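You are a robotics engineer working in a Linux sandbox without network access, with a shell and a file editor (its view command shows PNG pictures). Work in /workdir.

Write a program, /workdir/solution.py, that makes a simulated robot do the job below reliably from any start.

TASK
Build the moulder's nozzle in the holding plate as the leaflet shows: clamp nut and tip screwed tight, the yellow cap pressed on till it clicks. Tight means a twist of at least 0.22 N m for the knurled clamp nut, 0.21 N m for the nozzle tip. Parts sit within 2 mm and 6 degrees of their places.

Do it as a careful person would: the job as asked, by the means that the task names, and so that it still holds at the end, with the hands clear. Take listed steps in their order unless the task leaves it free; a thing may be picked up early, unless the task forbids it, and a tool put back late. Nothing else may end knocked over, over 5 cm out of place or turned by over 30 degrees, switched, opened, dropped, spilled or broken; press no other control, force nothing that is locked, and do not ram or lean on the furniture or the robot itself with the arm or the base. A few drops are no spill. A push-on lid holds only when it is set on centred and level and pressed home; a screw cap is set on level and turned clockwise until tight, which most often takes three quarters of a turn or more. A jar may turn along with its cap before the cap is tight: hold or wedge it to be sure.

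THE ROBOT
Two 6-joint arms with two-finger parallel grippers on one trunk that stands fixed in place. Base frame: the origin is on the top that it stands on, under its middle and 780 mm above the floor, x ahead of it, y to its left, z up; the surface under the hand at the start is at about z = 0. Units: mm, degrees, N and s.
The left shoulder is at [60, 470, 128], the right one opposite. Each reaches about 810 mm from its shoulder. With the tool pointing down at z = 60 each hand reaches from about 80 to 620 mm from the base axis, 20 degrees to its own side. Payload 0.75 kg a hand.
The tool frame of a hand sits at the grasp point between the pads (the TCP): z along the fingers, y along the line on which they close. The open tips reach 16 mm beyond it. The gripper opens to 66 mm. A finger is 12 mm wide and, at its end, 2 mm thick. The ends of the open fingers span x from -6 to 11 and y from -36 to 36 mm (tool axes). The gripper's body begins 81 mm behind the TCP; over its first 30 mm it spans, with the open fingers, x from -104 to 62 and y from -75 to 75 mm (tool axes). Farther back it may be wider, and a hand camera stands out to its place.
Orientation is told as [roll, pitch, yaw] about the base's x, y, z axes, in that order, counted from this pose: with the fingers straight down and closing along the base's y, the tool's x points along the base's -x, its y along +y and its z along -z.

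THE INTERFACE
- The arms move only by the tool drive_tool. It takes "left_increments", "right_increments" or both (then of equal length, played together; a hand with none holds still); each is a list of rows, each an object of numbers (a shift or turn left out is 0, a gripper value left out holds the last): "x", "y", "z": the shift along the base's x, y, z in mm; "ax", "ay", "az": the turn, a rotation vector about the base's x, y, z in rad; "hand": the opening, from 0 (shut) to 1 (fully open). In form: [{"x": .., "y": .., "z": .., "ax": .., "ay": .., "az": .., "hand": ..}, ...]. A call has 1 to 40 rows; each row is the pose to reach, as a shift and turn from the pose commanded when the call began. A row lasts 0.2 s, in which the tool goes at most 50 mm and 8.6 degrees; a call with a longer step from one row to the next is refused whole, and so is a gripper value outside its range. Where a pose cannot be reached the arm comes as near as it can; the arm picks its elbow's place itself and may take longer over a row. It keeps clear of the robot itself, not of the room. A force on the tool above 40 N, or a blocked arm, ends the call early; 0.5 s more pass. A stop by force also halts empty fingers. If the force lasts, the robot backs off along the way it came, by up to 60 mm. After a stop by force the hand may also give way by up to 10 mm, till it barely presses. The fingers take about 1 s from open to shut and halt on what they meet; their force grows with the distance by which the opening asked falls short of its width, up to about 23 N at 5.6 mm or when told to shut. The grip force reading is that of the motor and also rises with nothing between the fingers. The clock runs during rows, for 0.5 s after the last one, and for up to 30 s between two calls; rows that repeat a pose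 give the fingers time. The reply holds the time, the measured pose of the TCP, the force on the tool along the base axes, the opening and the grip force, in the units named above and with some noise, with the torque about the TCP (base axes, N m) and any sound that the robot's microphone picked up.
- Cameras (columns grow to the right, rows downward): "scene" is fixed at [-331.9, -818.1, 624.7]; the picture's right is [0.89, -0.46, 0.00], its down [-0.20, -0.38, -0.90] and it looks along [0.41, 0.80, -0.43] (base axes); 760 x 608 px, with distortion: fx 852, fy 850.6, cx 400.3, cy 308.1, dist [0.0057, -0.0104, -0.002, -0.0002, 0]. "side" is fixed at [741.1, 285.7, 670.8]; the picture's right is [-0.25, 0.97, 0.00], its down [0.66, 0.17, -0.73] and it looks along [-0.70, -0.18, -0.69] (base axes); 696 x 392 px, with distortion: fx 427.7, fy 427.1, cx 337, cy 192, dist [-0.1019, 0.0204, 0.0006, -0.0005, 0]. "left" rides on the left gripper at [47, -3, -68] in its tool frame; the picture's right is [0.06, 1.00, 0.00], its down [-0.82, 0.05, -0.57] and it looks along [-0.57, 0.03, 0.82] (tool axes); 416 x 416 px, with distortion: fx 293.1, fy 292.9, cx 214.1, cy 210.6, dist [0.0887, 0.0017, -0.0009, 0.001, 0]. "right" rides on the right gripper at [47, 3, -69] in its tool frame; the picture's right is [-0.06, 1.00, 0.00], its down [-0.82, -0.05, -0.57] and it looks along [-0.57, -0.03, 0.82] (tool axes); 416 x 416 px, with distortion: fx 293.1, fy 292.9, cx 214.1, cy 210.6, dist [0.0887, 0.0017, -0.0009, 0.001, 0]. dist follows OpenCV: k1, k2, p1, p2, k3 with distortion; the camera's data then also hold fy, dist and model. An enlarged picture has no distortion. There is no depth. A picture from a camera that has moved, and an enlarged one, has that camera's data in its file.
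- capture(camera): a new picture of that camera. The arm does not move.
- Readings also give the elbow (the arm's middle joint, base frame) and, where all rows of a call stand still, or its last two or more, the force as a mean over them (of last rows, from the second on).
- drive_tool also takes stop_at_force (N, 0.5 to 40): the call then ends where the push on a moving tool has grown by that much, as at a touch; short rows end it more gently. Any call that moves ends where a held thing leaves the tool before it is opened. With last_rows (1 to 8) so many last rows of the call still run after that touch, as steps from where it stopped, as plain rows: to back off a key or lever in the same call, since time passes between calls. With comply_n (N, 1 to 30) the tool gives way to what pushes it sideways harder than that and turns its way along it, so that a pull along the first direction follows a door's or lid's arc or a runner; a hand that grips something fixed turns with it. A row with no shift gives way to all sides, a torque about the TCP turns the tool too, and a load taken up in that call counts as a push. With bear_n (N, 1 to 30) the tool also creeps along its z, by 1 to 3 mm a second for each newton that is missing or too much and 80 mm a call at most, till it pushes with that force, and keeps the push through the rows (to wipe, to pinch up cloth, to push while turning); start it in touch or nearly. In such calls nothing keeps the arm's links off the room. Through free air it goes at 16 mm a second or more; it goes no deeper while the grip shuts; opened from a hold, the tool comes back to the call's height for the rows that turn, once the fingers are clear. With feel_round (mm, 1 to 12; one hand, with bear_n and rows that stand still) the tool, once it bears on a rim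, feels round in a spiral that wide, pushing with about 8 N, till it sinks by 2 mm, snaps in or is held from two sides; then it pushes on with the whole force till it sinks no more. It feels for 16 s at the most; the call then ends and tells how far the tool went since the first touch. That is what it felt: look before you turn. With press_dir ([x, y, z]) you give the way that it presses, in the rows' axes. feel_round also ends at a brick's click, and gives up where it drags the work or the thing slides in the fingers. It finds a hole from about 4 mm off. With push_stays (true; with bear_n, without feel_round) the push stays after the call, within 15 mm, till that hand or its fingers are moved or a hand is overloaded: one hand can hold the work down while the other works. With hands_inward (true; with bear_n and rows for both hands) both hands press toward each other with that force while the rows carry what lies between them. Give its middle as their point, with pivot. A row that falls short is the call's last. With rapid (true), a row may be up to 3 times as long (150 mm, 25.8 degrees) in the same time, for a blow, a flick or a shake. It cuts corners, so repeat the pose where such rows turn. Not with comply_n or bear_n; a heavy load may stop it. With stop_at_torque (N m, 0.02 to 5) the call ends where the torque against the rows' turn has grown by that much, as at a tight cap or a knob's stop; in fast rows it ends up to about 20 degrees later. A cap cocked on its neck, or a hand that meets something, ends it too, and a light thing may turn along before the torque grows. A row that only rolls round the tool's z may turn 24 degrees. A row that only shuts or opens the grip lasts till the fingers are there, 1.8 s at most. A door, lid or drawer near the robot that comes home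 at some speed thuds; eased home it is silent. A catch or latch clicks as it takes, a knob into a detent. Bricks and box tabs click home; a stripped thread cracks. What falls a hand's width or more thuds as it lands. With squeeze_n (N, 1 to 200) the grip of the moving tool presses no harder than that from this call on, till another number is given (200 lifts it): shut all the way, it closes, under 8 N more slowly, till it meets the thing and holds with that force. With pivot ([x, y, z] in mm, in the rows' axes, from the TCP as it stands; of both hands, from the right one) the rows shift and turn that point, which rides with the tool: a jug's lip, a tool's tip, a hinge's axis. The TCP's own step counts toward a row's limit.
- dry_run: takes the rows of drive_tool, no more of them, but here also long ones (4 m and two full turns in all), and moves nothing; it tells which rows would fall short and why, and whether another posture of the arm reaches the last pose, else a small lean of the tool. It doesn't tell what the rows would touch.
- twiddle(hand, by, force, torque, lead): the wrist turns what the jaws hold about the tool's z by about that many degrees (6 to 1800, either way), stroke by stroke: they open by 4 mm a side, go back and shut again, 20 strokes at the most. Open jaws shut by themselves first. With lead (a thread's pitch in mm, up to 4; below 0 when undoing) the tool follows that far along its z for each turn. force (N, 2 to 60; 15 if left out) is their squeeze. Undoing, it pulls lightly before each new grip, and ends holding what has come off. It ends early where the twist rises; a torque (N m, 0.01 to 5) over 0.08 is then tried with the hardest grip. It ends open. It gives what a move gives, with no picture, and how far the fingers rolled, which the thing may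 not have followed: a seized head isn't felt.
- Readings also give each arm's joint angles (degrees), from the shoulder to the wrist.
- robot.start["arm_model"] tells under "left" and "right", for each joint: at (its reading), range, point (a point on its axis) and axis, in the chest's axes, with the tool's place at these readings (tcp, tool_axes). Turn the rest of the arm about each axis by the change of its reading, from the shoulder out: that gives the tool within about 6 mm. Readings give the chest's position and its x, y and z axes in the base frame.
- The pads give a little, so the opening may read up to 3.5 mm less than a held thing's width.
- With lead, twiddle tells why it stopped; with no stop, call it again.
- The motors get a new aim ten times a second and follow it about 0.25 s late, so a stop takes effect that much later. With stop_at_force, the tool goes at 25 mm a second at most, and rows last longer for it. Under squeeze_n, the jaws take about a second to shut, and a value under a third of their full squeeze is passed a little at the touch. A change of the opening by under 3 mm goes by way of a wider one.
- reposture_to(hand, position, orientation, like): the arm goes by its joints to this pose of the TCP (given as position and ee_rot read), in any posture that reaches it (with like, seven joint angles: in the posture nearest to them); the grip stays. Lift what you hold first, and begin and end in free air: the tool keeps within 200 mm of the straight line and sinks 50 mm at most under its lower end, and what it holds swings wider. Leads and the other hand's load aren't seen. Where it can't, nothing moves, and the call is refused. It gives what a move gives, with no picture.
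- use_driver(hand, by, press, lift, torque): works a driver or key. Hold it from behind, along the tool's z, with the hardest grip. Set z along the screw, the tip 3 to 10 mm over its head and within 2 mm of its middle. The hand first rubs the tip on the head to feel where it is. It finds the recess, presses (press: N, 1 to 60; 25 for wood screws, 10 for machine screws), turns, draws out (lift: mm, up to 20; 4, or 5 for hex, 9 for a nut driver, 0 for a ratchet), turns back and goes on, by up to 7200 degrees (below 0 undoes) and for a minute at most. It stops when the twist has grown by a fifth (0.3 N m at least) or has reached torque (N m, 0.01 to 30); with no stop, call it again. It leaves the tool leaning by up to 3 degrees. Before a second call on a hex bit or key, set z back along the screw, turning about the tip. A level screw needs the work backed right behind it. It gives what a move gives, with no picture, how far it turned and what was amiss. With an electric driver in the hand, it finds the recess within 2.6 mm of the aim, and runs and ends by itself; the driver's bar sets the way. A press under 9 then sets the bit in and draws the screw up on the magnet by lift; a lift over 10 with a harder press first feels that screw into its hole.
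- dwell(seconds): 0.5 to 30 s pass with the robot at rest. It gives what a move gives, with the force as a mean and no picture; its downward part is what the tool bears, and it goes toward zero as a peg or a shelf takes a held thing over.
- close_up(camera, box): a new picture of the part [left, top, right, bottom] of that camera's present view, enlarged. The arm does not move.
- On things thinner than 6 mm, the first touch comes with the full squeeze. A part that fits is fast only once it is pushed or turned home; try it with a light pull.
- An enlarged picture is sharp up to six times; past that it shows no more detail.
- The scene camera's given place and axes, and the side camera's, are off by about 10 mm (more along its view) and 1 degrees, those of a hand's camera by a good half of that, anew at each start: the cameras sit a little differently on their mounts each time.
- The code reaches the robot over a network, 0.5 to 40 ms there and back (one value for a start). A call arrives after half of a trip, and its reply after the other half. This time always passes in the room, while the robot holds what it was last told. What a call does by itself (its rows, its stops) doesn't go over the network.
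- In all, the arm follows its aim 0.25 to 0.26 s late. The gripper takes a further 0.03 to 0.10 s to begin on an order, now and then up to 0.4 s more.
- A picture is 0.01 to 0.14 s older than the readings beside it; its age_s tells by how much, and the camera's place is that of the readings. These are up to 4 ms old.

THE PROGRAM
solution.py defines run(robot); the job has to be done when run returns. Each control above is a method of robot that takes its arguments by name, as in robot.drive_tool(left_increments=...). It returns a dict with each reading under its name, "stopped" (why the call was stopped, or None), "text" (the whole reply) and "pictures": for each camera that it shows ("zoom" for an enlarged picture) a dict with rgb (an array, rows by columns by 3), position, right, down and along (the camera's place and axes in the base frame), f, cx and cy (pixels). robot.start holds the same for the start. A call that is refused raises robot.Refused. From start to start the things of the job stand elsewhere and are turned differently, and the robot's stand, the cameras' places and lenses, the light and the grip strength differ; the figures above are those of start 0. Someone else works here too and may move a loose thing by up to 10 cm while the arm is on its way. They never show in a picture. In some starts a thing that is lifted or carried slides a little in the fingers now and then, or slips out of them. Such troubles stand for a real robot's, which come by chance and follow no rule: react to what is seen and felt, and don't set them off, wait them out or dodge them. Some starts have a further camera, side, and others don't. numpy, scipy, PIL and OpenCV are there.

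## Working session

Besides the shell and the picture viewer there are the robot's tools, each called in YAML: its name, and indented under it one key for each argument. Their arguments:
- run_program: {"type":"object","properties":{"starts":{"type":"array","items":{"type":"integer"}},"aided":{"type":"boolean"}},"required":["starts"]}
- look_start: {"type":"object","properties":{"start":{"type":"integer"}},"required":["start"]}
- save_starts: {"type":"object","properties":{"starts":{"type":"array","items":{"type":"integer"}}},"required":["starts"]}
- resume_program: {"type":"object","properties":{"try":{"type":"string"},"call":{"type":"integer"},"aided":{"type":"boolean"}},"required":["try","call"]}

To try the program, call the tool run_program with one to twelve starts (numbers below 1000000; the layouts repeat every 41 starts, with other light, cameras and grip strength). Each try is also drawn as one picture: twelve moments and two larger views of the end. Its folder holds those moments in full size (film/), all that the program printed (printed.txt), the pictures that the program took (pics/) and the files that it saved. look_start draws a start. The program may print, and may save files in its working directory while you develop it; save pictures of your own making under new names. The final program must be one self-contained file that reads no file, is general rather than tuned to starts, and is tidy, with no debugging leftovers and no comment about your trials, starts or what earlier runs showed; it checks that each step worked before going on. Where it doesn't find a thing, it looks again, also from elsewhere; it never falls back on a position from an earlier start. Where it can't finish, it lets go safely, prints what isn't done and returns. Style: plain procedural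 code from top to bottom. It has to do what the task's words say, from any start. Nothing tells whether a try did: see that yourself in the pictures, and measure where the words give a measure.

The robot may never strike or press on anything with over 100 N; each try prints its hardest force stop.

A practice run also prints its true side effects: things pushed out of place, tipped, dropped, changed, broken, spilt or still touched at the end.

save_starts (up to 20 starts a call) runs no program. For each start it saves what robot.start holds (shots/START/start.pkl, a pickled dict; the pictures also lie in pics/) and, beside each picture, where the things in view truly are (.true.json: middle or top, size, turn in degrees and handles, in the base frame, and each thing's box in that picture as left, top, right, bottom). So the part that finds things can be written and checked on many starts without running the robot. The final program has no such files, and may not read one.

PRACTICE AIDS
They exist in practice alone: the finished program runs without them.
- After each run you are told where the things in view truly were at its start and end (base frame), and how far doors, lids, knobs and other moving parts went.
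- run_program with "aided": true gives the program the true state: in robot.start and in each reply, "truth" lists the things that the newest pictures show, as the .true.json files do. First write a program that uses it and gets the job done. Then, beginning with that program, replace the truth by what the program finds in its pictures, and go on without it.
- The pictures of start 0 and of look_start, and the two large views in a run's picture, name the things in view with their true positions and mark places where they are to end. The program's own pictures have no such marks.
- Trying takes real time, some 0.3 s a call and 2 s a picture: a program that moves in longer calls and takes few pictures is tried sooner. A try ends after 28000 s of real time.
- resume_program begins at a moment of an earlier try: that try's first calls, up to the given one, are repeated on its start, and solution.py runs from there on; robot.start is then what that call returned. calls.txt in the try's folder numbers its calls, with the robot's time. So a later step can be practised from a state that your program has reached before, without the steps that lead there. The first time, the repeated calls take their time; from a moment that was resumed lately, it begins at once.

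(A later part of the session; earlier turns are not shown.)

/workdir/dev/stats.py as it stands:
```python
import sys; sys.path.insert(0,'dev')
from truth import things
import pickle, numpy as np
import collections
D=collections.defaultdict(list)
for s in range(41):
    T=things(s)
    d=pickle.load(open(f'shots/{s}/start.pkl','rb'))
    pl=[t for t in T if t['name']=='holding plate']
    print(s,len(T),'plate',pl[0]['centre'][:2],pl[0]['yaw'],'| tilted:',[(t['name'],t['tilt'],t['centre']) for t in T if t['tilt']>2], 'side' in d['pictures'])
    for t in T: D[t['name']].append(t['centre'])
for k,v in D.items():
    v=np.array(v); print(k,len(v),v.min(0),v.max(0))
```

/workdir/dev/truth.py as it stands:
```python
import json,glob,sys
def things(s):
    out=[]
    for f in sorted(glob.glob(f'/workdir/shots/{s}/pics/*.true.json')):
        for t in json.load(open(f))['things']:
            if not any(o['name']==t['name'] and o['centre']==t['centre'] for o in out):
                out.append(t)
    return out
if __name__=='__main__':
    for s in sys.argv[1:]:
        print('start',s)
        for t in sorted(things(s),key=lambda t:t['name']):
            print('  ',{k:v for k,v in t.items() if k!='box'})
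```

```bash
cd /workdir; sed -i "s/t\['tilt'\]/t.get('tilt',-1)/g; s/if t.get('tilt',-1)>2/if abs(t.get('tilt',-9))>2/" dev/stats.py; python3 dev/stats.py | tail -36; python3 dev/truth.py 21; ls runs/004_start1 runs/004_start1/pics; python3 -c "
from PIL import Image
import glob
fs=sorted(glob.glob('runs/004_start1/pics/*zoom*.png'))
print([Image.open(f).size for f in fs])
"
```

```text
17 16 plate [285.0, 100.0] -90.0 | tilted: [('nozzle body', 73, [435.0, -190.0, 33.0])] True
18 16 plate [285.0, 200.0] -90.0 | tilted: [('nozzle body', 37, [445.0, -64.0, 61.0])] True
19 16 plate [277.0, -6.0] -88.0 | tilted: [('mixing element', 90, [409.0, -221.0, 8.0]), ('copper sealing ring', 19, [161.0, -268.0, 8.0]), ('nozzle tip', 17, [157.0, -182.0, 22.0])] True
20 16 plate [317.0, 0.0] -92.0 | tilted: [('mixing element', 90, [188.0, -76.0, 8.0])] True
21 16 plate [285.0, 100.0] -90.0 | tilted: [('mixing element', 90, [247.0, 21.0, 8.0]), ('copper sealing ring', 20, [162.0, -98.0, 9.0]), ('air hose', -1, [439.0, -383.0, 82.0])] True
22 16 plate [257.0, 3.0] 2.0 | tilted: [] True
23 16 plate [282.0, 105.0] -92.0 | tilted: [('nozzle tip', 23, [403.0, -87.0, 23.0])] True
24 16 plate [291.0, 8.0] -89.0 | tilted: [] True
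25 16 plate [283.0, 8.0] -90.0 | tilted: [] True
26 16 plate [277.0, 206.0] -87.0 | tilted: [] True
27 16 plate [285.0, 0.0] -90.0 | tilted: [] True
28 16 plate [321.0, 4.0] -87.0 | tilted: [('nozzle body', 91, [80.0, 93.0, 15.0]), ('mixing element', 90, [412.0, -125.0, 8.0])] True
29 16 plate [285.0, 0.0] -90.0 | tilted: [('mixing element', 90, [404.0, -153.0, 8.0])] True
30 16 plate [296.0, 5.0] 16.0 | tilted: [('melt filter', 90, [413.0, -236.0, 8.0]), ('mixing element', 90, [244.0, -78.0, 8.0])] True
31 16 plate [285.0, 100.0] -90.0 | tilted: [] True
32 16 plate [308.0, 117.0] 174.0 | tilted: [('mixing element', 90, [149.0, -158.0, 8.0]), ('heater band', 12, [216.0, 409.0, 13.0])] True
33 16 plate [259.0, 18.0] 174.0 | tilted: [('nozzle body', 91, [78.0, -218.0, 15.0]), ('copper sealing ring', 25, [240.0, -89.0, 10.0])] True
34 16 plate [275.0, 5.0] -93.0 | tilted: [('melt filter', 90, [412.0, -213.0, 8.0])] True
35 16 plate [285.0, 0.0] -90.0 | tilted: [] True
36 16 plate [285.0, 200.0] -90.0 | tilted: [('heater band', 17, [228.0, 495.0, 15.0])] True
37 16 plate [285.0, 0.0] -90.0 | tilted: [('nozzle tip', 19, [160.0, -175.0, 23.0])] True
38 16 plate [265.0, 6.0] -93.0 | tilted: [('mixing element', 90, [232.0, -79.0, 8.0])] True
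39 16 plate [270.0, -6.0] -91.0 | tilted: [('nozzle tip', 24, [401.0, -203.0, 24.0])] True
40 16 plate [320.0, 97.0] -89.0 | tilted: [] True
holding plate 41 [231.  -6.  16.] [321. 206.  16.]
nozzle body 41 [  34. -280.   15.] [445. 226.  72.]
melt filter 41 [  36. -272.    8.] [413. 351.  16.]
mixing element 163 [  23. -332.    8.] [415. 278.  17.]
insulating ring 41 [211.  60.   5.] [352. 374.  13.]
heater band 123 [211. 112.  10.] [360. 531.  18.]
sensor ring 41 [210. 108.   5.] [301. 344.  13.]
copper sealing ring 41 [   7. -305.    4.] [409. 226.  12.]
knurled clamp nut 41 [223. 115.   6.] [360. 345.  14.]
nozzle tip 41 [  42. -269.   18.] [404. 162.  26.]
tip cap 41 [  38. -270.    8.] [409. 215.  16.]
air hose 1 [ 439. -383.   82.] [ 439. -383.   82.]
start 21
   {'name': 'air hose', 'centre': [439.0, -383.0, 82.0], 'corners': [[512.0, -185.0, 111.0], [512.0, -185.0, 111.0], [360.0, -575.0, 26.0], [360.0, -575.0, 26.0]], 'top_z': 115.0}
   {'name': 'copper sealing ring', 'centre': [162.0, -98.0, 9.0], 'size': [30.0, 29.0, 8.0], 'yaw': -25.0, 'tilt': 20, 'foot_top_z': [-2.0, 19.0]}
   {'name': 'heater band', 'centre': [234.0, 366.0, 18.0], 'size': [40.0, 48.0, 20.0], 'yaw': 2.0, 'tilt': 0, 'foot_top_z': [8.0, 28.0]}
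   {'name': 'heater band', 'centre': [288.0, 343.0, 18.0], 'size': [40.0, 48.0, 20.0], 'yaw': 0.0, 'tilt': 0, 'foot_top_z': [8.0, 28.0]}
   {'name': 'heater band', 'centre': [360.0, 343.0, 18.0], 'size': [40.0, 48.0, 20.0], 'yaw': 0.0, 'tilt': 0, 'foot_top_z': [8.0, 28.0]}
   {'name': 'holding plate', 'centre': [285.0, 100.0, 16.0], 'size': [140.0, 110.0, 32.0], 'yaw': -90.0, 'tilt': 0, 'foot_top_z': [0.0, 32.0]}
   {'name': 'insulating ring', 'centre': [217.0, 267.0, 13.0], 'size': [42.0, 40.0, 9.0], 'yaw': 58.0, 'tilt': 0, 'foot_top_z': [8.0, 17.0]}
   {'name': 'knurled clamp nut', 'centre': [360.0, 245.0, 14.0], 'size': [46.0, 44.0, 12.0], 'yaw': -90.0, 'tilt': 0, 'foot_top_z': [8.0, 20.0]}
   {'name': 'melt filter', 'centre': [203.0, 34.0, 8.0], 'size': [16.0, 16.0, 16.0], 'yaw': 62.0, 'tilt': 0, 'foot_top_z': [0.0, 16.0]}
   {'name': 'mixing element', 'centre': [247.0, 21.0, 8.0], 'size': [16.0, 16.0, 18.0], 'yaw': -2.0, 'tilt': 90, 'foot_top_z': [-3.0, 19.0]}
   {'name': 'mixing element', 'centre': [153.0, -272.0, 9.0], 'size': [16.0, 16.0, 18.0], 'yaw': -163.0, 'tilt': 0, 'foot_top_z': [0.0, 18.0]}
   {'name': 'mixing element', 'centre': [87.0, 262.0, 9.0], 'size': [16.0, 16.0, 18.0], 'yaw': -27.0, 'tilt': 0, 'foot_top_z': [0.0, 18.0]}
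   {'name': 'nozzle body', 'centre': [235.0, -91.0, 72.0], 'size': [32.0, 37.0, 128.0], 'yaw': -119.0, 'tilt': 0, 'foot_top_z': [8.0, 136.0]}
   {'name': 'nozzle tip', 'centre': [66.0, 162.0, 18.0], 'size': [32.0, 37.0, 36.0], 'yaw': -148.0, 'tilt': 0, 'foot_top_z': [0.0, 36.0]}
   {'name': 'sensor ring', 'centre': [285.0, 278.0, 13.0], 'size': [38.0, 48.0, 9.0], 'yaw': 21.0, 'tilt': 0, 'foot_top_z': [8.0, 17.0]}
   {'name': 'tip cap', 'centre': [69.0, -170.0, 8.0], 'size': [18.0, 18.0, 15.0], 'yaw': -165.0, 'tilt': 0, 'foot_top_z': [0.0, 15.0]}
runs/004_start1:
calls.txt
film
film.png
pics
printed.txt
solution.py

runs/004_start1/pics:
000_left.json
000_left.png
000_right.json
000_right.png
000_scene.json
000_scene.png
000_side.json
000_side.png
001_zoom.json
001_zoom.png
002_zoom.json
002_zoom.png
003_zoom.json
003_zoom.png
004_zoom.json
004_zoom.png
005_zoom.json
005_zoom.png
006_zoom.json
006_zoom.png
007_zoom.json
007_zoom.png
008_zoom.json
008_zoom.png
009_zoom.json
009_zoom.png
[(760, 607), (760, 607), (760, 607), (760, 607), (760, 607), (760, 607), (760, 607), (760, 607), (760, 607)]
```

```bash
cd /workdir; cat > dev/mont.py <<'E'
import sys
from PIL import Image, ImageDraw
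def mont(fs,out,cols=2,scale=1.0,label=True):
    ims=[Image.open(f).convert('RGB') if isinstance(f,str) else f for f in fs]
    w=int(max(i.size[0] for i in ims)*scale);h=int(max(i.size[1] for i in ims)*scale)
    rows=(len(ims)+cols-1)//cols
    M=Image.new('RGB',(w*cols,h*rows))
    for k,i in enumerate(ims):
        i=i.resize((int(i.size[0]*scale),int(i.size[1]*scale)),Image.LANCZOS)
        if label and isinstance(fs[k],str): ImageDraw.Draw(i).text((2,2),'/'.join(fs[k].split('/')[-3:]).replace('pics/',''),fill=(255,255,0))
        M.paste(i,(w*(k%cols),h*(k//cols)))
    M.save(out)
if __name__=='__main__':
    mont(sys.argv[4:],sys.argv[1],int(sys.argv[2]),float(sys.argv[3]))
E
python3 dev/mont.py dev/m1.png 2 1 runs/004_start1/pics/00[1245]_zoom.png; python3 dev/mont.py dev/m2.png 2 1 runs/004_start1/pics/00[3678]_zoom.png; cat runs/004_start1/pics/001_zoom.json; cat runs/004_start1/calls.txt
```

```text
{"position": [-379.8, -512.8, 330.0], "right": [0.6802, -0.733, 0.0], "down": [-0.1831, -0.1699, -0.9683], "along": [0.7098, 0.6586, -0.2497], "f": 3977.4, "cx": 2.5, "cy": 796.4, "age_s": 0.106}1 0.0 s close_up
2 0.1 s close_up
3 0.1 s close_up
4 0.1 s close_up
5 0.2 s close_up
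6 0.2 s close_up
7 0.2 s close_up
8 0.3 s close_up
9 0.3 s close_up
```

View /workdir/dev/m1.png

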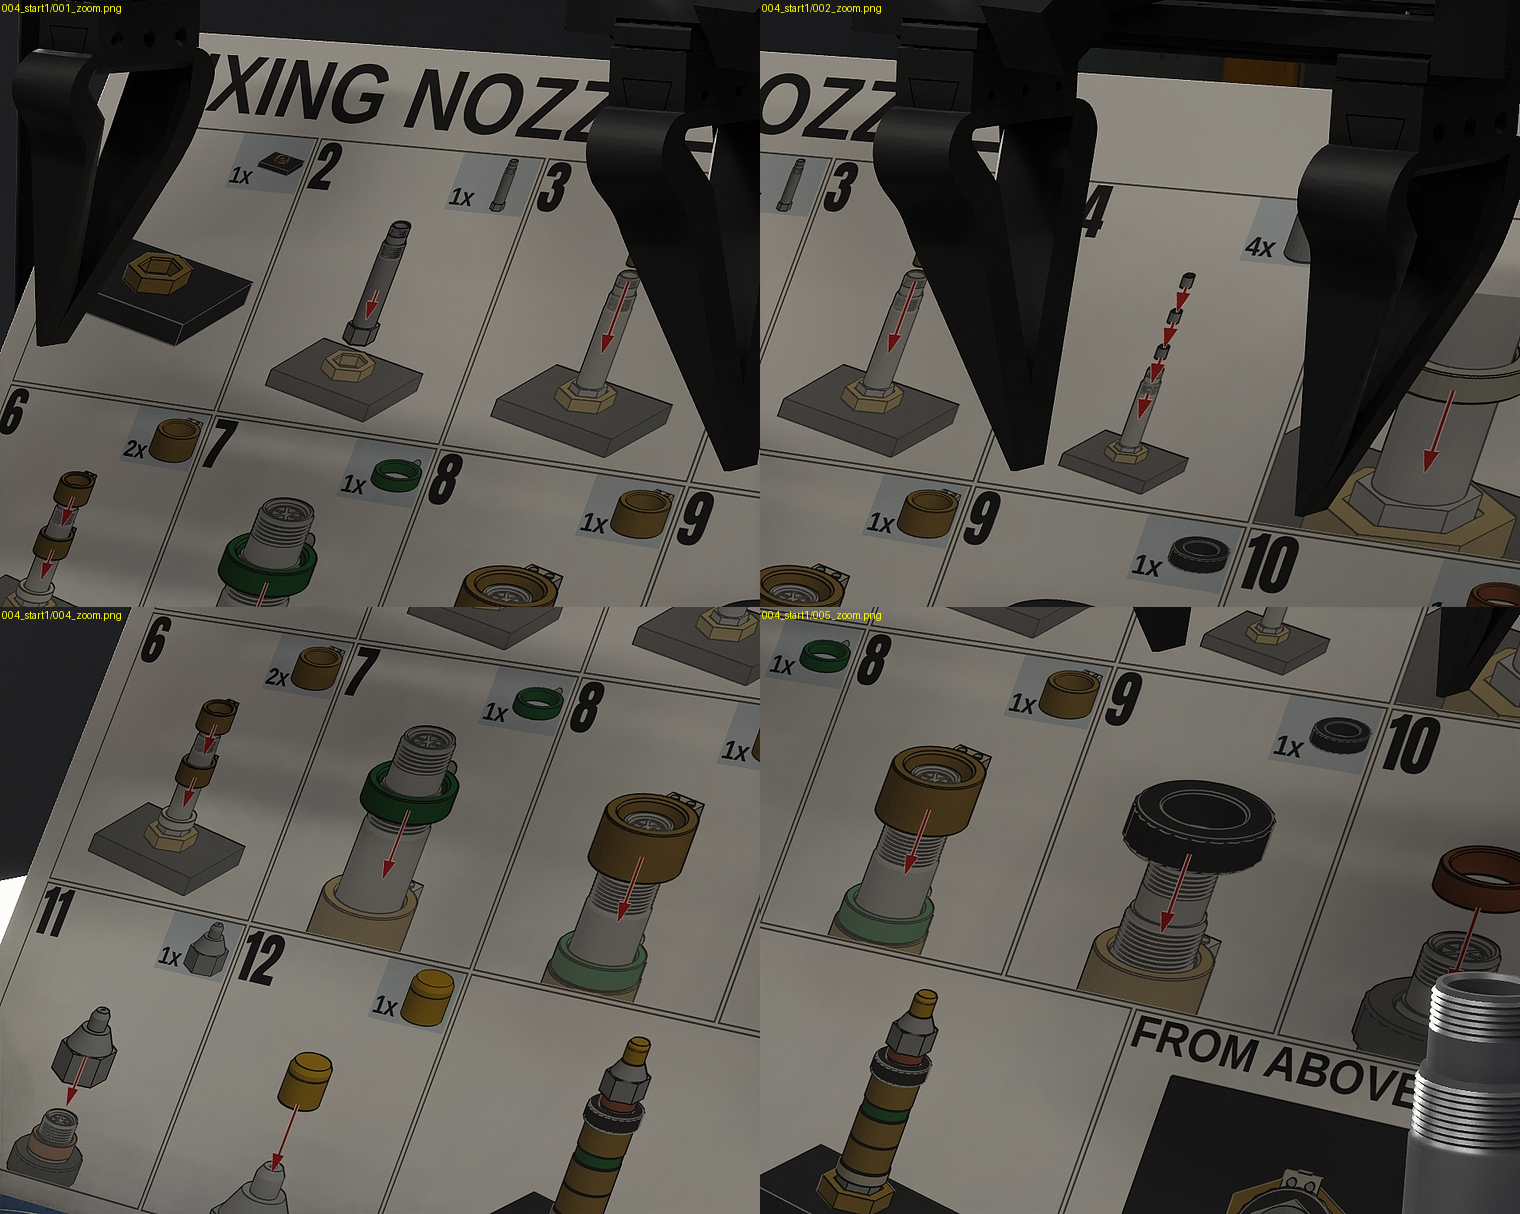

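View /workdir/dev/m2.png

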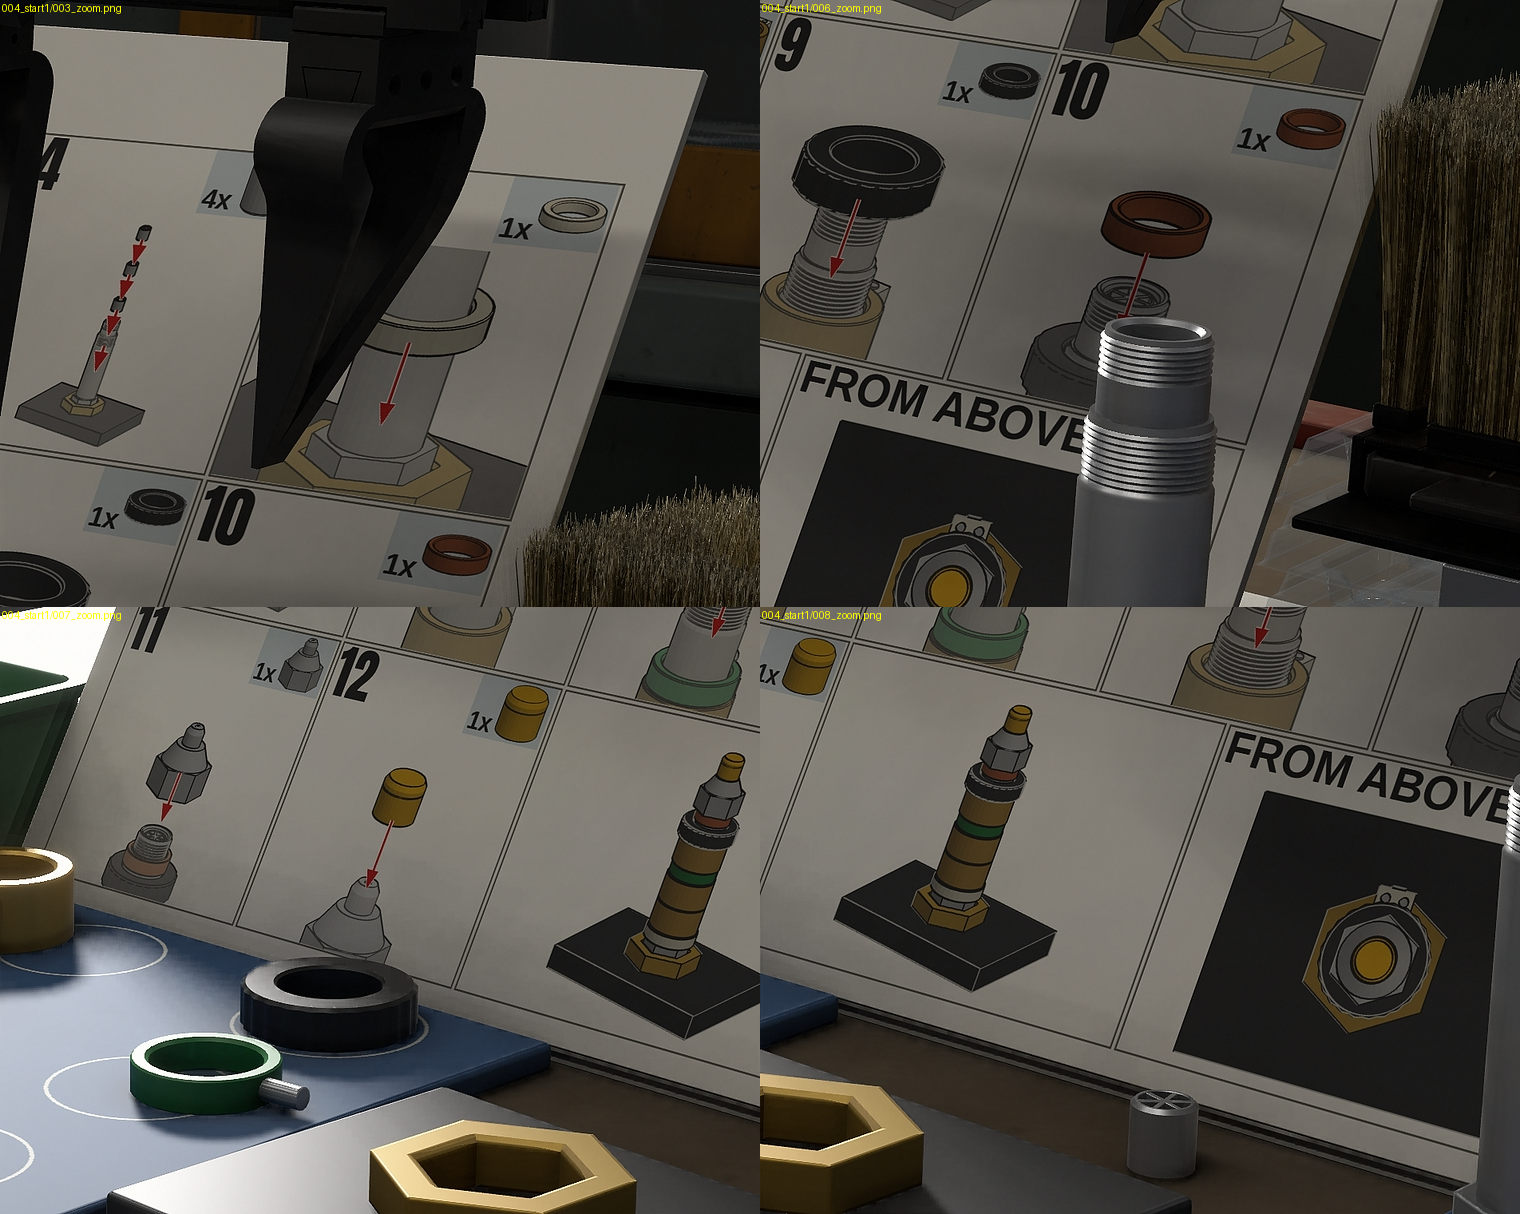

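```bash
cd /workdir; pip list 2>/dev/null | head -40; which gcc g++ cc; cat > solution.py <<'E'
import time, os, pickle
import numpy as np
def run(robot):
    print(os.getcwd(), os.listdir('.'), os.cpu_count())
    print([k for k in robot.start])
    def show(r,t0):
        print('real %.2f'%(time.time()-t0), r['t'], r['right_position'], r['right_ee_rot'], r['right_force'], r['right_joint angles'], r['stopped'], list(r['pictures']))
    t0=time.time(); r=robot.drive_tool(right_increments=[{"x":-30},{"x":-60},{"x":-90,"y":-30},{"x":-90,"y":-60}]); show(r,t0)
    print(r['text']); print({k:v for k,v in r.items() if k not in('text','pictures')})
    for ax in 'xyz':
        for s in (1,-1):
            for i in range(8):
                t0=time.time(); r=robot.drive_tool(right_increments=[{ax:s*1.0}]); show(r,t0)
    t0=time.time(); r=robot.dwell(seconds=10); show(r,t0)
    t0=time.time(); r=robot.capture(camera='right'); show(r,t0)
    print(r['text']); print({k:v for k,v in r['pictures']['right'].items() if k!='rgb'})
    t0=time.time(); r=robot.close_up(camera='right',box=[0,0,416,416]); print(time.time()-t0, r['text'], r.keys(), r['pictures']['zoom']['rgb'].shape, {k:v for k,v in r['pictures']['zoom'].items() if k!='rgb'})
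    t0=time.time(); r=robot.close_up(camera='right',box=[100,0,300,100]); print(time.time()-t0, r['text'], r.keys(), r['pictures']['zoom']['rgb'].shape, {k:v for k,v in r['pictures']['zoom'].items() if k!='rgb'})
    t0=time.time(); r=robot.drive_tool(right_increments=[{"hand":0}]); show(r,t0)
    r=robot.capture(camera='right'); print(r['text'])
    r=robot.close_up(camera='right',box=[140,100,290,250])
    t0=time.time(); r=robot.drive_tool(right_increments=[{"hand":0.3}]); show(r,t0)
    r=robot.capture(camera='right'); print(r['text'])
    r=robot.close_up(camera='right',box=[140,100,290,250])
E
```

```text
which: no gcc in (/usr/local/sbin:/usr/local/bin:/usr/sbin:/usr/bin:/sbin:/bin)
which: no g++ in (/usr/local/sbin:/usr/local/bin:/usr/sbin:/usr/bin:/sbin:/bin)
which: no cc in (/usr/local/sbin:/usr/local/bin:/usr/sbin:/usr/bin:/sbin:/bin)
```

run_program:
  starts: [1]
  aided: true

```text
start 1: the program crashed; ended at 47 s after 51 calls; force stops 0; side effects: none; picture: runs/005_start1/film.png
truly, at the start (base frame, mm): holding plate middle [261.0, 5.0, 16.0], turned -93.0 degrees; nozzle body middle [350.0, -130.0, 72.0], turned -90.0 degrees; melt filter middle [175.0, 45.0, 8.0], turned 126.0 degrees; mixing element middle [189.0, -125.0, 17.0], turned -90.0 degrees; mixing element middle [259.0, -229.0, 17.0], turned -90.0 degrees; mixing element middle [364.0, -24.0, 9.0], turned 71.0 degrees; mixing element middle [135.0, 120.0, 9.0], turned -79.0 degrees; insulating ring middle [216.0, 169.0, 13.0], turned 164.0 degrees; heater band middle [216.0, 243.0, 18.0], turned 0.0 degrees; heater band middle [288.0, 243.0, 18.0], turned 0.0 degrees; sensor ring middle [301.0, 126.0, 13.0], turned -174.0 degrees; heater band middle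 [350.0, 262.0, 18.0], turned 113.0 degrees; copper sealing ring middle [295.0, -119.0, 12.0], turned 58.0 degrees; knurled clamp nut middle [360.0, 145.0, 14.0], turned -90.0 degrees; nozzle tip middle [70.0, -214.0, 18.0], turned 24.0 degrees; tip cap middle [175.0, -48.0, 8.0], turned 83.0 degrees
truly, at the end (base frame, mm): holding plate middle [261.0, 5.0, 16.0], turned -93.0 degrees; nozzle body middle [350.0, -130.0, 72.0], turned -90.0 degrees; melt filter middle [175.0, 45.0, 8.0], turned 126.0 degrees; mixing element middle [189.0, -125.0, 17.0], turned -90.0 degrees; mixing element middle [259.0, -229.0, 17.0], turned -90.0 degrees; mixing element middle [364.0, -24.0, 9.0], turned 71.0 degrees; mixing element middle [135.0, 120.0, 9.0], turned -79.0 degrees; insulating ring middle [216.0, 169.0, 13.0], turned 164.0 degrees; heater band middle [216.0, 243.0, 18.0], turned 0.0 degrees; heater band middle [288.0, 243.0, 18.0], turned 0.0 degrees; sensor ring middle [301.0, 126.0, 13.0], turned -174.0 degrees; heater band middle [350.0, 262.0, 18.0], turned 113.0 degrees; copper sealing ring middle [295.0, -119.0, 12.0], turned 58.0 degrees; knurled clamp nut middle [360.0, 145.0, 14.0], turned -90.0 degrees; nozzle tip middle [70.0, -214.0, 18.0], turned 24.0 degrees; tip cap middle [175.0, -48.0, 8.0], turned 83.0 degrees
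None []
real 0.63 26.9 [247.6, -159.2, 216.2] [-1.2, 0.6, 0.2] [2.3, 3.6, -3.1] [58.9, 1.6, 0.0, 90.4, 0.0, 89.4, 58.7] None []
real 0.64 27.6 [247.5, -159.2, 216.3] [-1.2, 0.6, 0.2] [1.0, 4.0, -2.6] [58.9, 1.6, 0.0, 90.4, 0.0, 89.4, 58.7] None []
real 0.60 28.4 [247.1, -159.8, 216.7] [-1.4, 0.7, 0.2] [-0.4, 1.0, -4.3] [58.9, 1.6, 0.0, 90.3, 0.0, 89.7, 58.7] None []
real 0.61 29.1 [247.1, -159.7, 217.4] [-1.3, 0.7, 0.2] [0.3, 0.4, -4.7] [58.9, 1.6, 0.0, 90.2, -0.1, 89.7, 58.7] None []
real 0.57 29.8 [247.0, -159.6, 219.5] [-1.3, 0.7, 0.2] [0.2, 0.8, -4.3] [58.9, 1.5, 0.0, 89.8, -0.1, 90.1, 58.7] None []
real 0.60 30.6 [247.3, -159.8, 220.4] [-1.3, 0.7, 0.2] [-0.5, -0.2, -4.1] [58.9, 1.5, 0.0, 89.7, -0.1, 90.3, 58.6] None []
real 1.40 31.3 [247.3, -159.8, 220.6] [-1.3, 0.7, 0.2] [-0.6, 0.8, -3.7] [58.9, 1.5, 0.0, 89.7, -0.1, 90.3, 58.6] None []
real 0.61 32.0 [247.3, -159.7, 220.8] [-1.2, 0.6, 0.2] [0.9, 0.0, -3.1] [58.9, 1.5, 0.0, 89.6, -0.1, 90.3, 58.6] None []
real 0.60 32.8 [247.4, -159.5, 221.0] [-1.2, 0.6, 0.2] [1.9, 3.7, 0.5] [58.9, 1.5, 0.0, 89.6, -0.1, 90.2, 58.6] None []
real 0.64 33.5 [247.6, -159.1, 221.0] [-1.0, 0.5, 0.2] [2.5, 3.9, 2.3] [58.9, 1.5, 0.0, 89.6, -0.1, 90.0, 58.6] None []
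real 0.65 34.2 [247.8, -159.1, 220.1] [-1.0, 0.5, 0.2] [4.1, 5.6, 2.7] [58.9, 1.5, 0.0, 89.8, -0.1, 89.8, 58.6] None []
real 0.68 34.9 [247.8, -159.0, 219.2] [-0.9, 0.5, 0.2] [3.7, 5.8, 3.7] [58.9, 1.4, 0.0, 89.9, -0.1, 89.7, 58.6] None []
real 0.64 35.7 [248.0, -159.0, 218.6] [-0.9, 0.4, 0.2] [2.3, 5.9, 3.5] [58.9, 1.4, 0.0, 90.1, -0.1, 89.5, 58.6] None []
real 1.44 36.4 [247.8, -159.0, 218.1] [-0.9, 0.4, 0.2] [3.6, 5.8, 2.8] [58.9, 1.4, 0.0, 90.2, -0.1, 89.3, 58.6] None []
real 8.59 46.9 [247.9, -159.3, 217.6] [-0.8, 0.4, 0.2] [2.1, 4.2, 1.1] [58.9, 1.3, 0.0, 90.5, -0.1, 89.2, 58.6] None []
Traceback (most recent call last):
  File "solution.py", line 15, in run
    t0=time.time(); r=robot.capture(camera='right'); show(r,t0)
                                                     ~~~~^^^^^^
  File "solution.py", line 7, in show
    print('real %.2f'%(time.time()-t0), r['t'], r['right_position'], r['right_ee_rot'], r['right_force'], r['right_joint angles'], r['stopped'], list(r['pictures']))
                                        ~^^^^^
KeyError: 't'
```

```bash
cd /workdir; cut -c1-600 runs/005_start1/printed.txt | head -56 | sed 's/ None \[\]//'
```

```text
/workdir/runs/005_start1 ['.link', 'solution.py', 'printed.txt', 'pics'] 2
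['stopped', 'text', 't', 'left_position', 'left_ee_rot', 'left_force', 'left_torque', 'left_grip_width', 'left_finger_force', 'left_joint angles', 'left_elbow', 'right_position', 'right_ee_rot', 'right_force', 'right_torque', 'right_grip_width', 'right_finger_force', 'right_joint angles', 'right_elbow', 'chest position', 'chest axes', 'truth', 'pictures', 'arm_model']
real 1.05 1.4 [249.4, -156.8, 216.2] [-1.3, 0.8, 0.2] [3.8, 6.7, 3.0] [58.9, 2.3, 0.0, 89.5, 0.0, 89.8, 58.6]
t: 1.4
left_position: [365.6, 201.2, 217.5]
left_ee_rot: [0.5, 0.6, -0.3]
left_force: [-2.6, 2.0, -2.3]
left_torque: [-0.09, -0.19, 0.04]
left_grip_width: 66.2
left_finger_force: 0.0
left_joint angles: [41.3, 9.8, 0.0, 79.5, 0.0, 91.5, 41.0]
left_elbow: [141.8, 396.6, 413.3]
right_position: [249.4, -156.8, 216.2]
right_ee_rot: [-1.3, 0.8, 0.2]
right_force: [3.8, 6.7, 3.0]
right_torque: [-0.13, 0.22, -0.01]
right_grip_width: 65.8
right_finger_force: 0.0
right_joint angles: [58.9, 2.3, 0.0, 89.5, 0.0, 89.8, 58.6]
right_elbow: [96.0, -405.7, 422.2]
right joints allow a turn about the tool's z of: [110.0, -230.0]
chest position: [-0.0, 0.1, 127.8]
chest axes: [[1.0, 0.0, 0.0], [0.0, 1.0, 0.0], [0.0, 0.0, 1.0]]
{'stopped': None, 't': 1.4, 'left_position': [365.6, 201.2, 217.5], 'left_ee_rot': [0.5, 0.6, -0.3], 'left_force': [-2.6, 2.0, -2.3], 'left_torque': [-0.09, -0.19, 0.04], 'left_grip_width': 66.2, 'left_finger_force': 0.0, 'left_joint angles': [41.3, 9.8, 0.0, 79.5, 0.0, 91.5, 41.0], 'left_elbow': [141.8, 396.6, 413.3], 'right_position': [249.4, -156.8, 216.2], 'right_ee_rot': [-1.3, 0.8, 0.2], 'right_force': [3.8, 6.7, 3.0], 'right_torque': [-0.13, 0.22, -0.01], 'right_grip_width': 65.8, 'right_finger_force': 0.0, 'right_joint angles': [58.9, 2.3, 0.0, 89.5, 0.0, 89.8, 58.6], 'right_elbow': [9
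real 0.55 2.1 [249.6, -157.5, 215.2] [-1.1, 0.6, 0.2] [4.7, 7.9, 3.4] [58.8, 2.0, 0.0, 90.0, 0.0, 89.2, 58.5]
real 0.57 2.8 [250.1, -157.9, 215.2] [-1.1, 0.6, 0.2] [3.7, 6.8, 1.7] [58.7, 2.0, 0.0, 90.1, 0.0, 89.2, 58.4]
real 0.55 3.5 [250.8, -158.5, 215.3] [-1.1, 0.6, 0.3] [1.6, 2.8, -0.7] [58.5, 2.0, 0.0, 90.1, 0.0, 89.2, 58.2]
real 0.56 4.3 [251.3, -159.1, 215.3] [-1.1, 0.6, 0.3] [2.0, 3.4, 0.5] [58.4, 2.0, 0.0, 90.1, 0.0, 89.2, 58.1]
real 0.60 5.0 [252.4, -159.5, 215.4] [-1.1, 0.6, 0.3] [1.0, 3.1, -0.5] [58.3, 2.0, 0.0, 90.1, 0.0, 89.2, 57.9]
real 1.49 5.7 [253.3, -160.0, 215.7] [-1.1, 0.6, 0.3] [0.0, -0.3, -1.1] [58.1, 2.0, 0.0, 90.0, 0.0, 89.2, 57.8]
real 0.64 6.5 [253.3, -159.9, 215.8] [-1.0, 0.6, 0.3] [-0.5, 1.0, -2.7] [58.1, 2.0, 0.0, 90.0, 0.0, 89.2, 57.8]
real 0.58 7.2 [254.5, -160.4, 216.3] [-1.0, 0.5, 0.3] [-1.8, -2.2, -3.2] [57.9, 2.0, 0.0, 89.9, 0.0, 89.2, 57.6]
real 0.60 7.9 [254.5, -160.3, 216.5] [-0.9, 0.5, 0.3] [0.9, 1.1, -0.9] [57.9, 2.0, 0.0, 89.9, 0.0, 89.2, 57.6]
real 0.58 8.7 [254.5, -160.3, 216.6] [-0.9, 0.5, 0.2] [0.8, -0.7, -1.2] [57.9, 2.0, 0.0, 89.9, 0.0, 89.2, 57.6]
real 0.61 9.4 [254.4, -160.3, 216.7] [-0.9, 0.5, 0.2] [1.1, 2.3, 0.0] [57.9, 1.9, 0.0, 89.9, 0.0, 89.2, 57.7]
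real 0.58 10.1 [253.2, -159.5, 216.7] [-0.9, 0.5, 0.2] [3.9, 6.6, 2.5] [58.1, 1.9, 0.0, 89.9, 0.0, 89.2, 57.9]
real 1.38 10.8 [252.8, -159.3, 216.7] [-0.9, 0.5, 0.2] [3.0, 4.8, 1.1] [58.2, 1.9, 0.0, 89.9, 0.0, 89.2, 57.9]
real 0.74 11.6 [252.1, -159.2, 216.2] [-1.0, 0.5, 0.2] [5.0, 6.7, 2.1] [58.3, 1.9, 0.0, 90.0, 0.0, 89.2, 58.0]
real 0.85 12.3 [251.0, -159.6, 214.9] [-1.1, 0.6, 0.2] [5.2, 7.3, 3.5] [58.4, 1.9, 0.0, 90.3, 0.0, 89.1, 58.1]
real 0.70 13.0 [249.8, -159.1, 215.4] [-1.1, 0.6, 0.2] [5.6, 7.7, 1.6] [58.6, 1.7, 0.0, 90.4, 0.0, 89.1, 58.4]
real 0.74 13.8 [249.7, -159.2, 215.5] [-1.1, 0.6, 0.2] [2.1, 2.7, -0.7] [58.6, 1.7, 0.0, 90.4, 0.0, 89.1, 58.4]
real 0.64 14.5 [248.8, -158.6, 215.8] [-1.0, 0.6, 0.1] [2.7, 1.4, -1.7] [58.8, 1.7, 0.0, 90.4, 0.0, 89.1, 58.6]
real 0.68 15.2 [248.3, -158.2, 216.0] [-1.0, 0.5, 0.1] [-0.4, -1.5, -2.6] [58.9, 1.7, 0.0, 90.3, 0.0, 89.1, 58.7]
real 1.45 16.0 [248.3, -158.1, 216.0] [-1.0, 0.5, 0.1] [-1.2, -2.4, -2.6] [58.9, 1.7, 0.0, 90.3, 0.0, 89.1, 58.8]
real 0.71 16.7 [248.3, -157.4, 217.1] [-0.8, 0.4, 0.1] [-2.0, -3.7, -2.3] [59.0, 1.7, 0.0, 90.1, 0.0, 89.1, 58.8]
real 0.68 17.4 [248.0, -155.6, 219.1] [-0.5, 0.2, 0.1] [-3.3, -5.9, -3.2] [59.2, 1.7, 0.0, 89.7, 0.0, 89.1, 59.0]
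real 0.58 18.1 [248.0, -155.5, 219.3] [-0.5, 0.2, 0.2] [-3.7, -6.1, -4.1] [59.2, 1.7, 0.0, 89.7, 0.0, 89.2, 59.0]
real 0.64 18.9 [248.0, -154.4, 219.8] [-0.4, 0.1, 0.1] [-3.0, -6.6, -3.4] [59.2, 1.8, 0.0, 89.5, 0.0, 89.2, 59.0]
real 0.67 19.6 [248.1, -154.3, 219.8] [-0.4, 0.1, 0.2] [-1.5, -2.0, -0.9] [59.2, 1.8, 0.0, 89.4, 0.0, 89.2, 59.0]
real 0.68 20.3 [248.1, -154.3, 219.8] [-0.4, 0.1, 0.2] [-0.9, -1.3, -0.8] [59.2, 1.8, 0.0, 89.4, 0.0, 89.2, 59.0]
real 1.45 21.1 [248.1, -154.3, 219.8] [-0.4, 0.1, 0.2] [1.7, 2.6, 1.7] [59.2, 1.8, 0.0, 89.4, 0.0, 89.2, 59.0]
real 0.70 21.8 [248.1, -154.6, 218.9] [-0.5, 0.2, 0.2] [2.3, 4.9, 2.5] [59.2, 1.8, 0.0, 89.6, 0.0, 89.2, 59.0]
real 0.74 22.5 [248.0, -154.9, 218.5] [-0.6, 0.2, 0.2] [2.4, 4.7, 2.8] [59.2, 1.8, 0.0, 89.6, 0.0, 89.2, 59.0]
real 0.73 23.3 [247.9, -155.9, 217.3] [-0.8, 0.4, 0.2] [2.7, 5.7, 3.4] [59.2, 1.8, 0.0, 89.9, 0.0, 89.2, 58.9]
real 0.86 24.0 [247.8, -156.8, 216.3] [-0.9, 0.5, 0.2] [3.2, 6.0, 2.4] [59.1, 1.8, 0.0, 90.1, 0.0, 89.1, 58.8]
real 0.83 24.7 [247.9, -157.3, 216.1] [-1.0, 0.5, 0.2] [2.9, 7.3, 2.3] [59.0, 1.8, 0.0, 90.2, 0.0, 89.1, 58.8]
```

```bash
cd /workdir; cat > dev/lib0.py <<'E'
import time, pickle, numpy as np
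from scipy.spatial.transform import Rotation as Rot
DOWN=np.diag([-1.,1,-1])
def Rrpy(r): return Rot.from_euler('xyz',r,degrees=True).as_matrix()@DOWN
def tool(yaw=0,pitch=0,roll=0): return Rrpy([roll,pitch,yaw])
class B:
    def __init__(s,robot):
        s.robot=robot; s.r=robot.start; s.log=[]
        s.cmd={h:s.pose(h) for h in('left','right')}
    def pose(s,h): return np.array(s.r[h+'_position']),Rrpy(s.r[h+'_ee_rot'])
    def go(s,goals,step=40,hold=0,hand=None,**kw):
        n=1
        for h,(p,R) in goals.items():
            n=max(n,int(np.ceil(np.linalg.norm(np.array(p)-s.cmd[h][0])/step)),int(np.ceil(np.degrees(Rot.from_matrix(R@s.cmd[h][1].T).magnitude())/8.3)))
        a={}
        for h,(p,R) in goals.items():
            d=np.array(p)-s.cmd[h][0]; w=Rot.from_matrix(R@s.cmd[h][1].T).as_rotvec()
            rows=[dict(zip(('x','y','z','ax','ay','az'),map(float,np.r_[d,w]*min(1,(i+1)/n)))) for i in range(n+hold)]
            if hand is not None:
                for r in rows: r['hand']=hand
            a[h+'_increments']=rows; s.cmd[h]=(np.array(p,float),R)
        s.r=s.robot.drive_tool(**a,**kw)
        if s.r['stopped']: print('STOP',s.r['stopped'],s.r['text'])
        return s.r
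    def pic(s,cam,box=None,tag=''):
        t0=time.time()
        r=s.robot.capture(camera=cam) if box is None else s.robot.close_up(camera=cam,box=box)
        p=list(r['pictures'].values())[0]
        s.log.append(dict(cam=cam,box=box,tag=tag,pic=p,read={k:v for k,v in s.r.items() if k not in('pictures','text')},truth=r.get('truth'),dt=time.time()-t0))
        return p
    def save(s): pickle.dump(dict(log=s.log,start=s.robot.start),open('log.pkl','wb'))
E
cat > solution.py <<'E'
import sys,time; sys.path.insert(0,'/workdir/dev')
from lib0 import *
def run(robot):
    t00=time.time(); print('begin',t00)
    b=B(robot)
    b.go({'left':([250,400,280],tool(0,20)),'right':([250,-150,260],tool(0,20))})
    b.pic('left'); b.pic('right'); b.pic('right',[0,0,416,416]); b.pic('right',[100,0,300,100]); b.pic('scene')
    for p,y,pi in (([250,0,260],0,20),([250,150,260],0,20),([150,100,260],0,30),([150,-150,260],0,30),([280,-150,220],60,0),([330,-50,220],120,0),([350,0,260],180,0),([200,0,200],0,0),([250,0,200],-60,0),([230,-200,200],0,0),([230,-200,200],60,-20)):
        b.go({'right':(p,tool(y,pi))},hold=1); b.pic('right')
    b.go({'right':([250,-200,220],tool(0,0))},hand=0,hold=5); b.pic('right'); b.pic('right',[140,100,290,250])
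    b.go({'right':([250,-200,220],tool(0,0))},hand=0.3,hold=3); b.pic('right'); b.pic('right',[140,100,290,250])
    for l in b.log: print(l['cam'],l['box'],l['pic']['rgb'].shape,round(l['dt'],2),l['pic']['f'],l['pic']['cx'],l['pic']['cy'],l['read']['right_grip_width'])
    b.save(); print('end',time.time(),time.time()-t00,b.r['t'])
E
```

```text
(no output)
```

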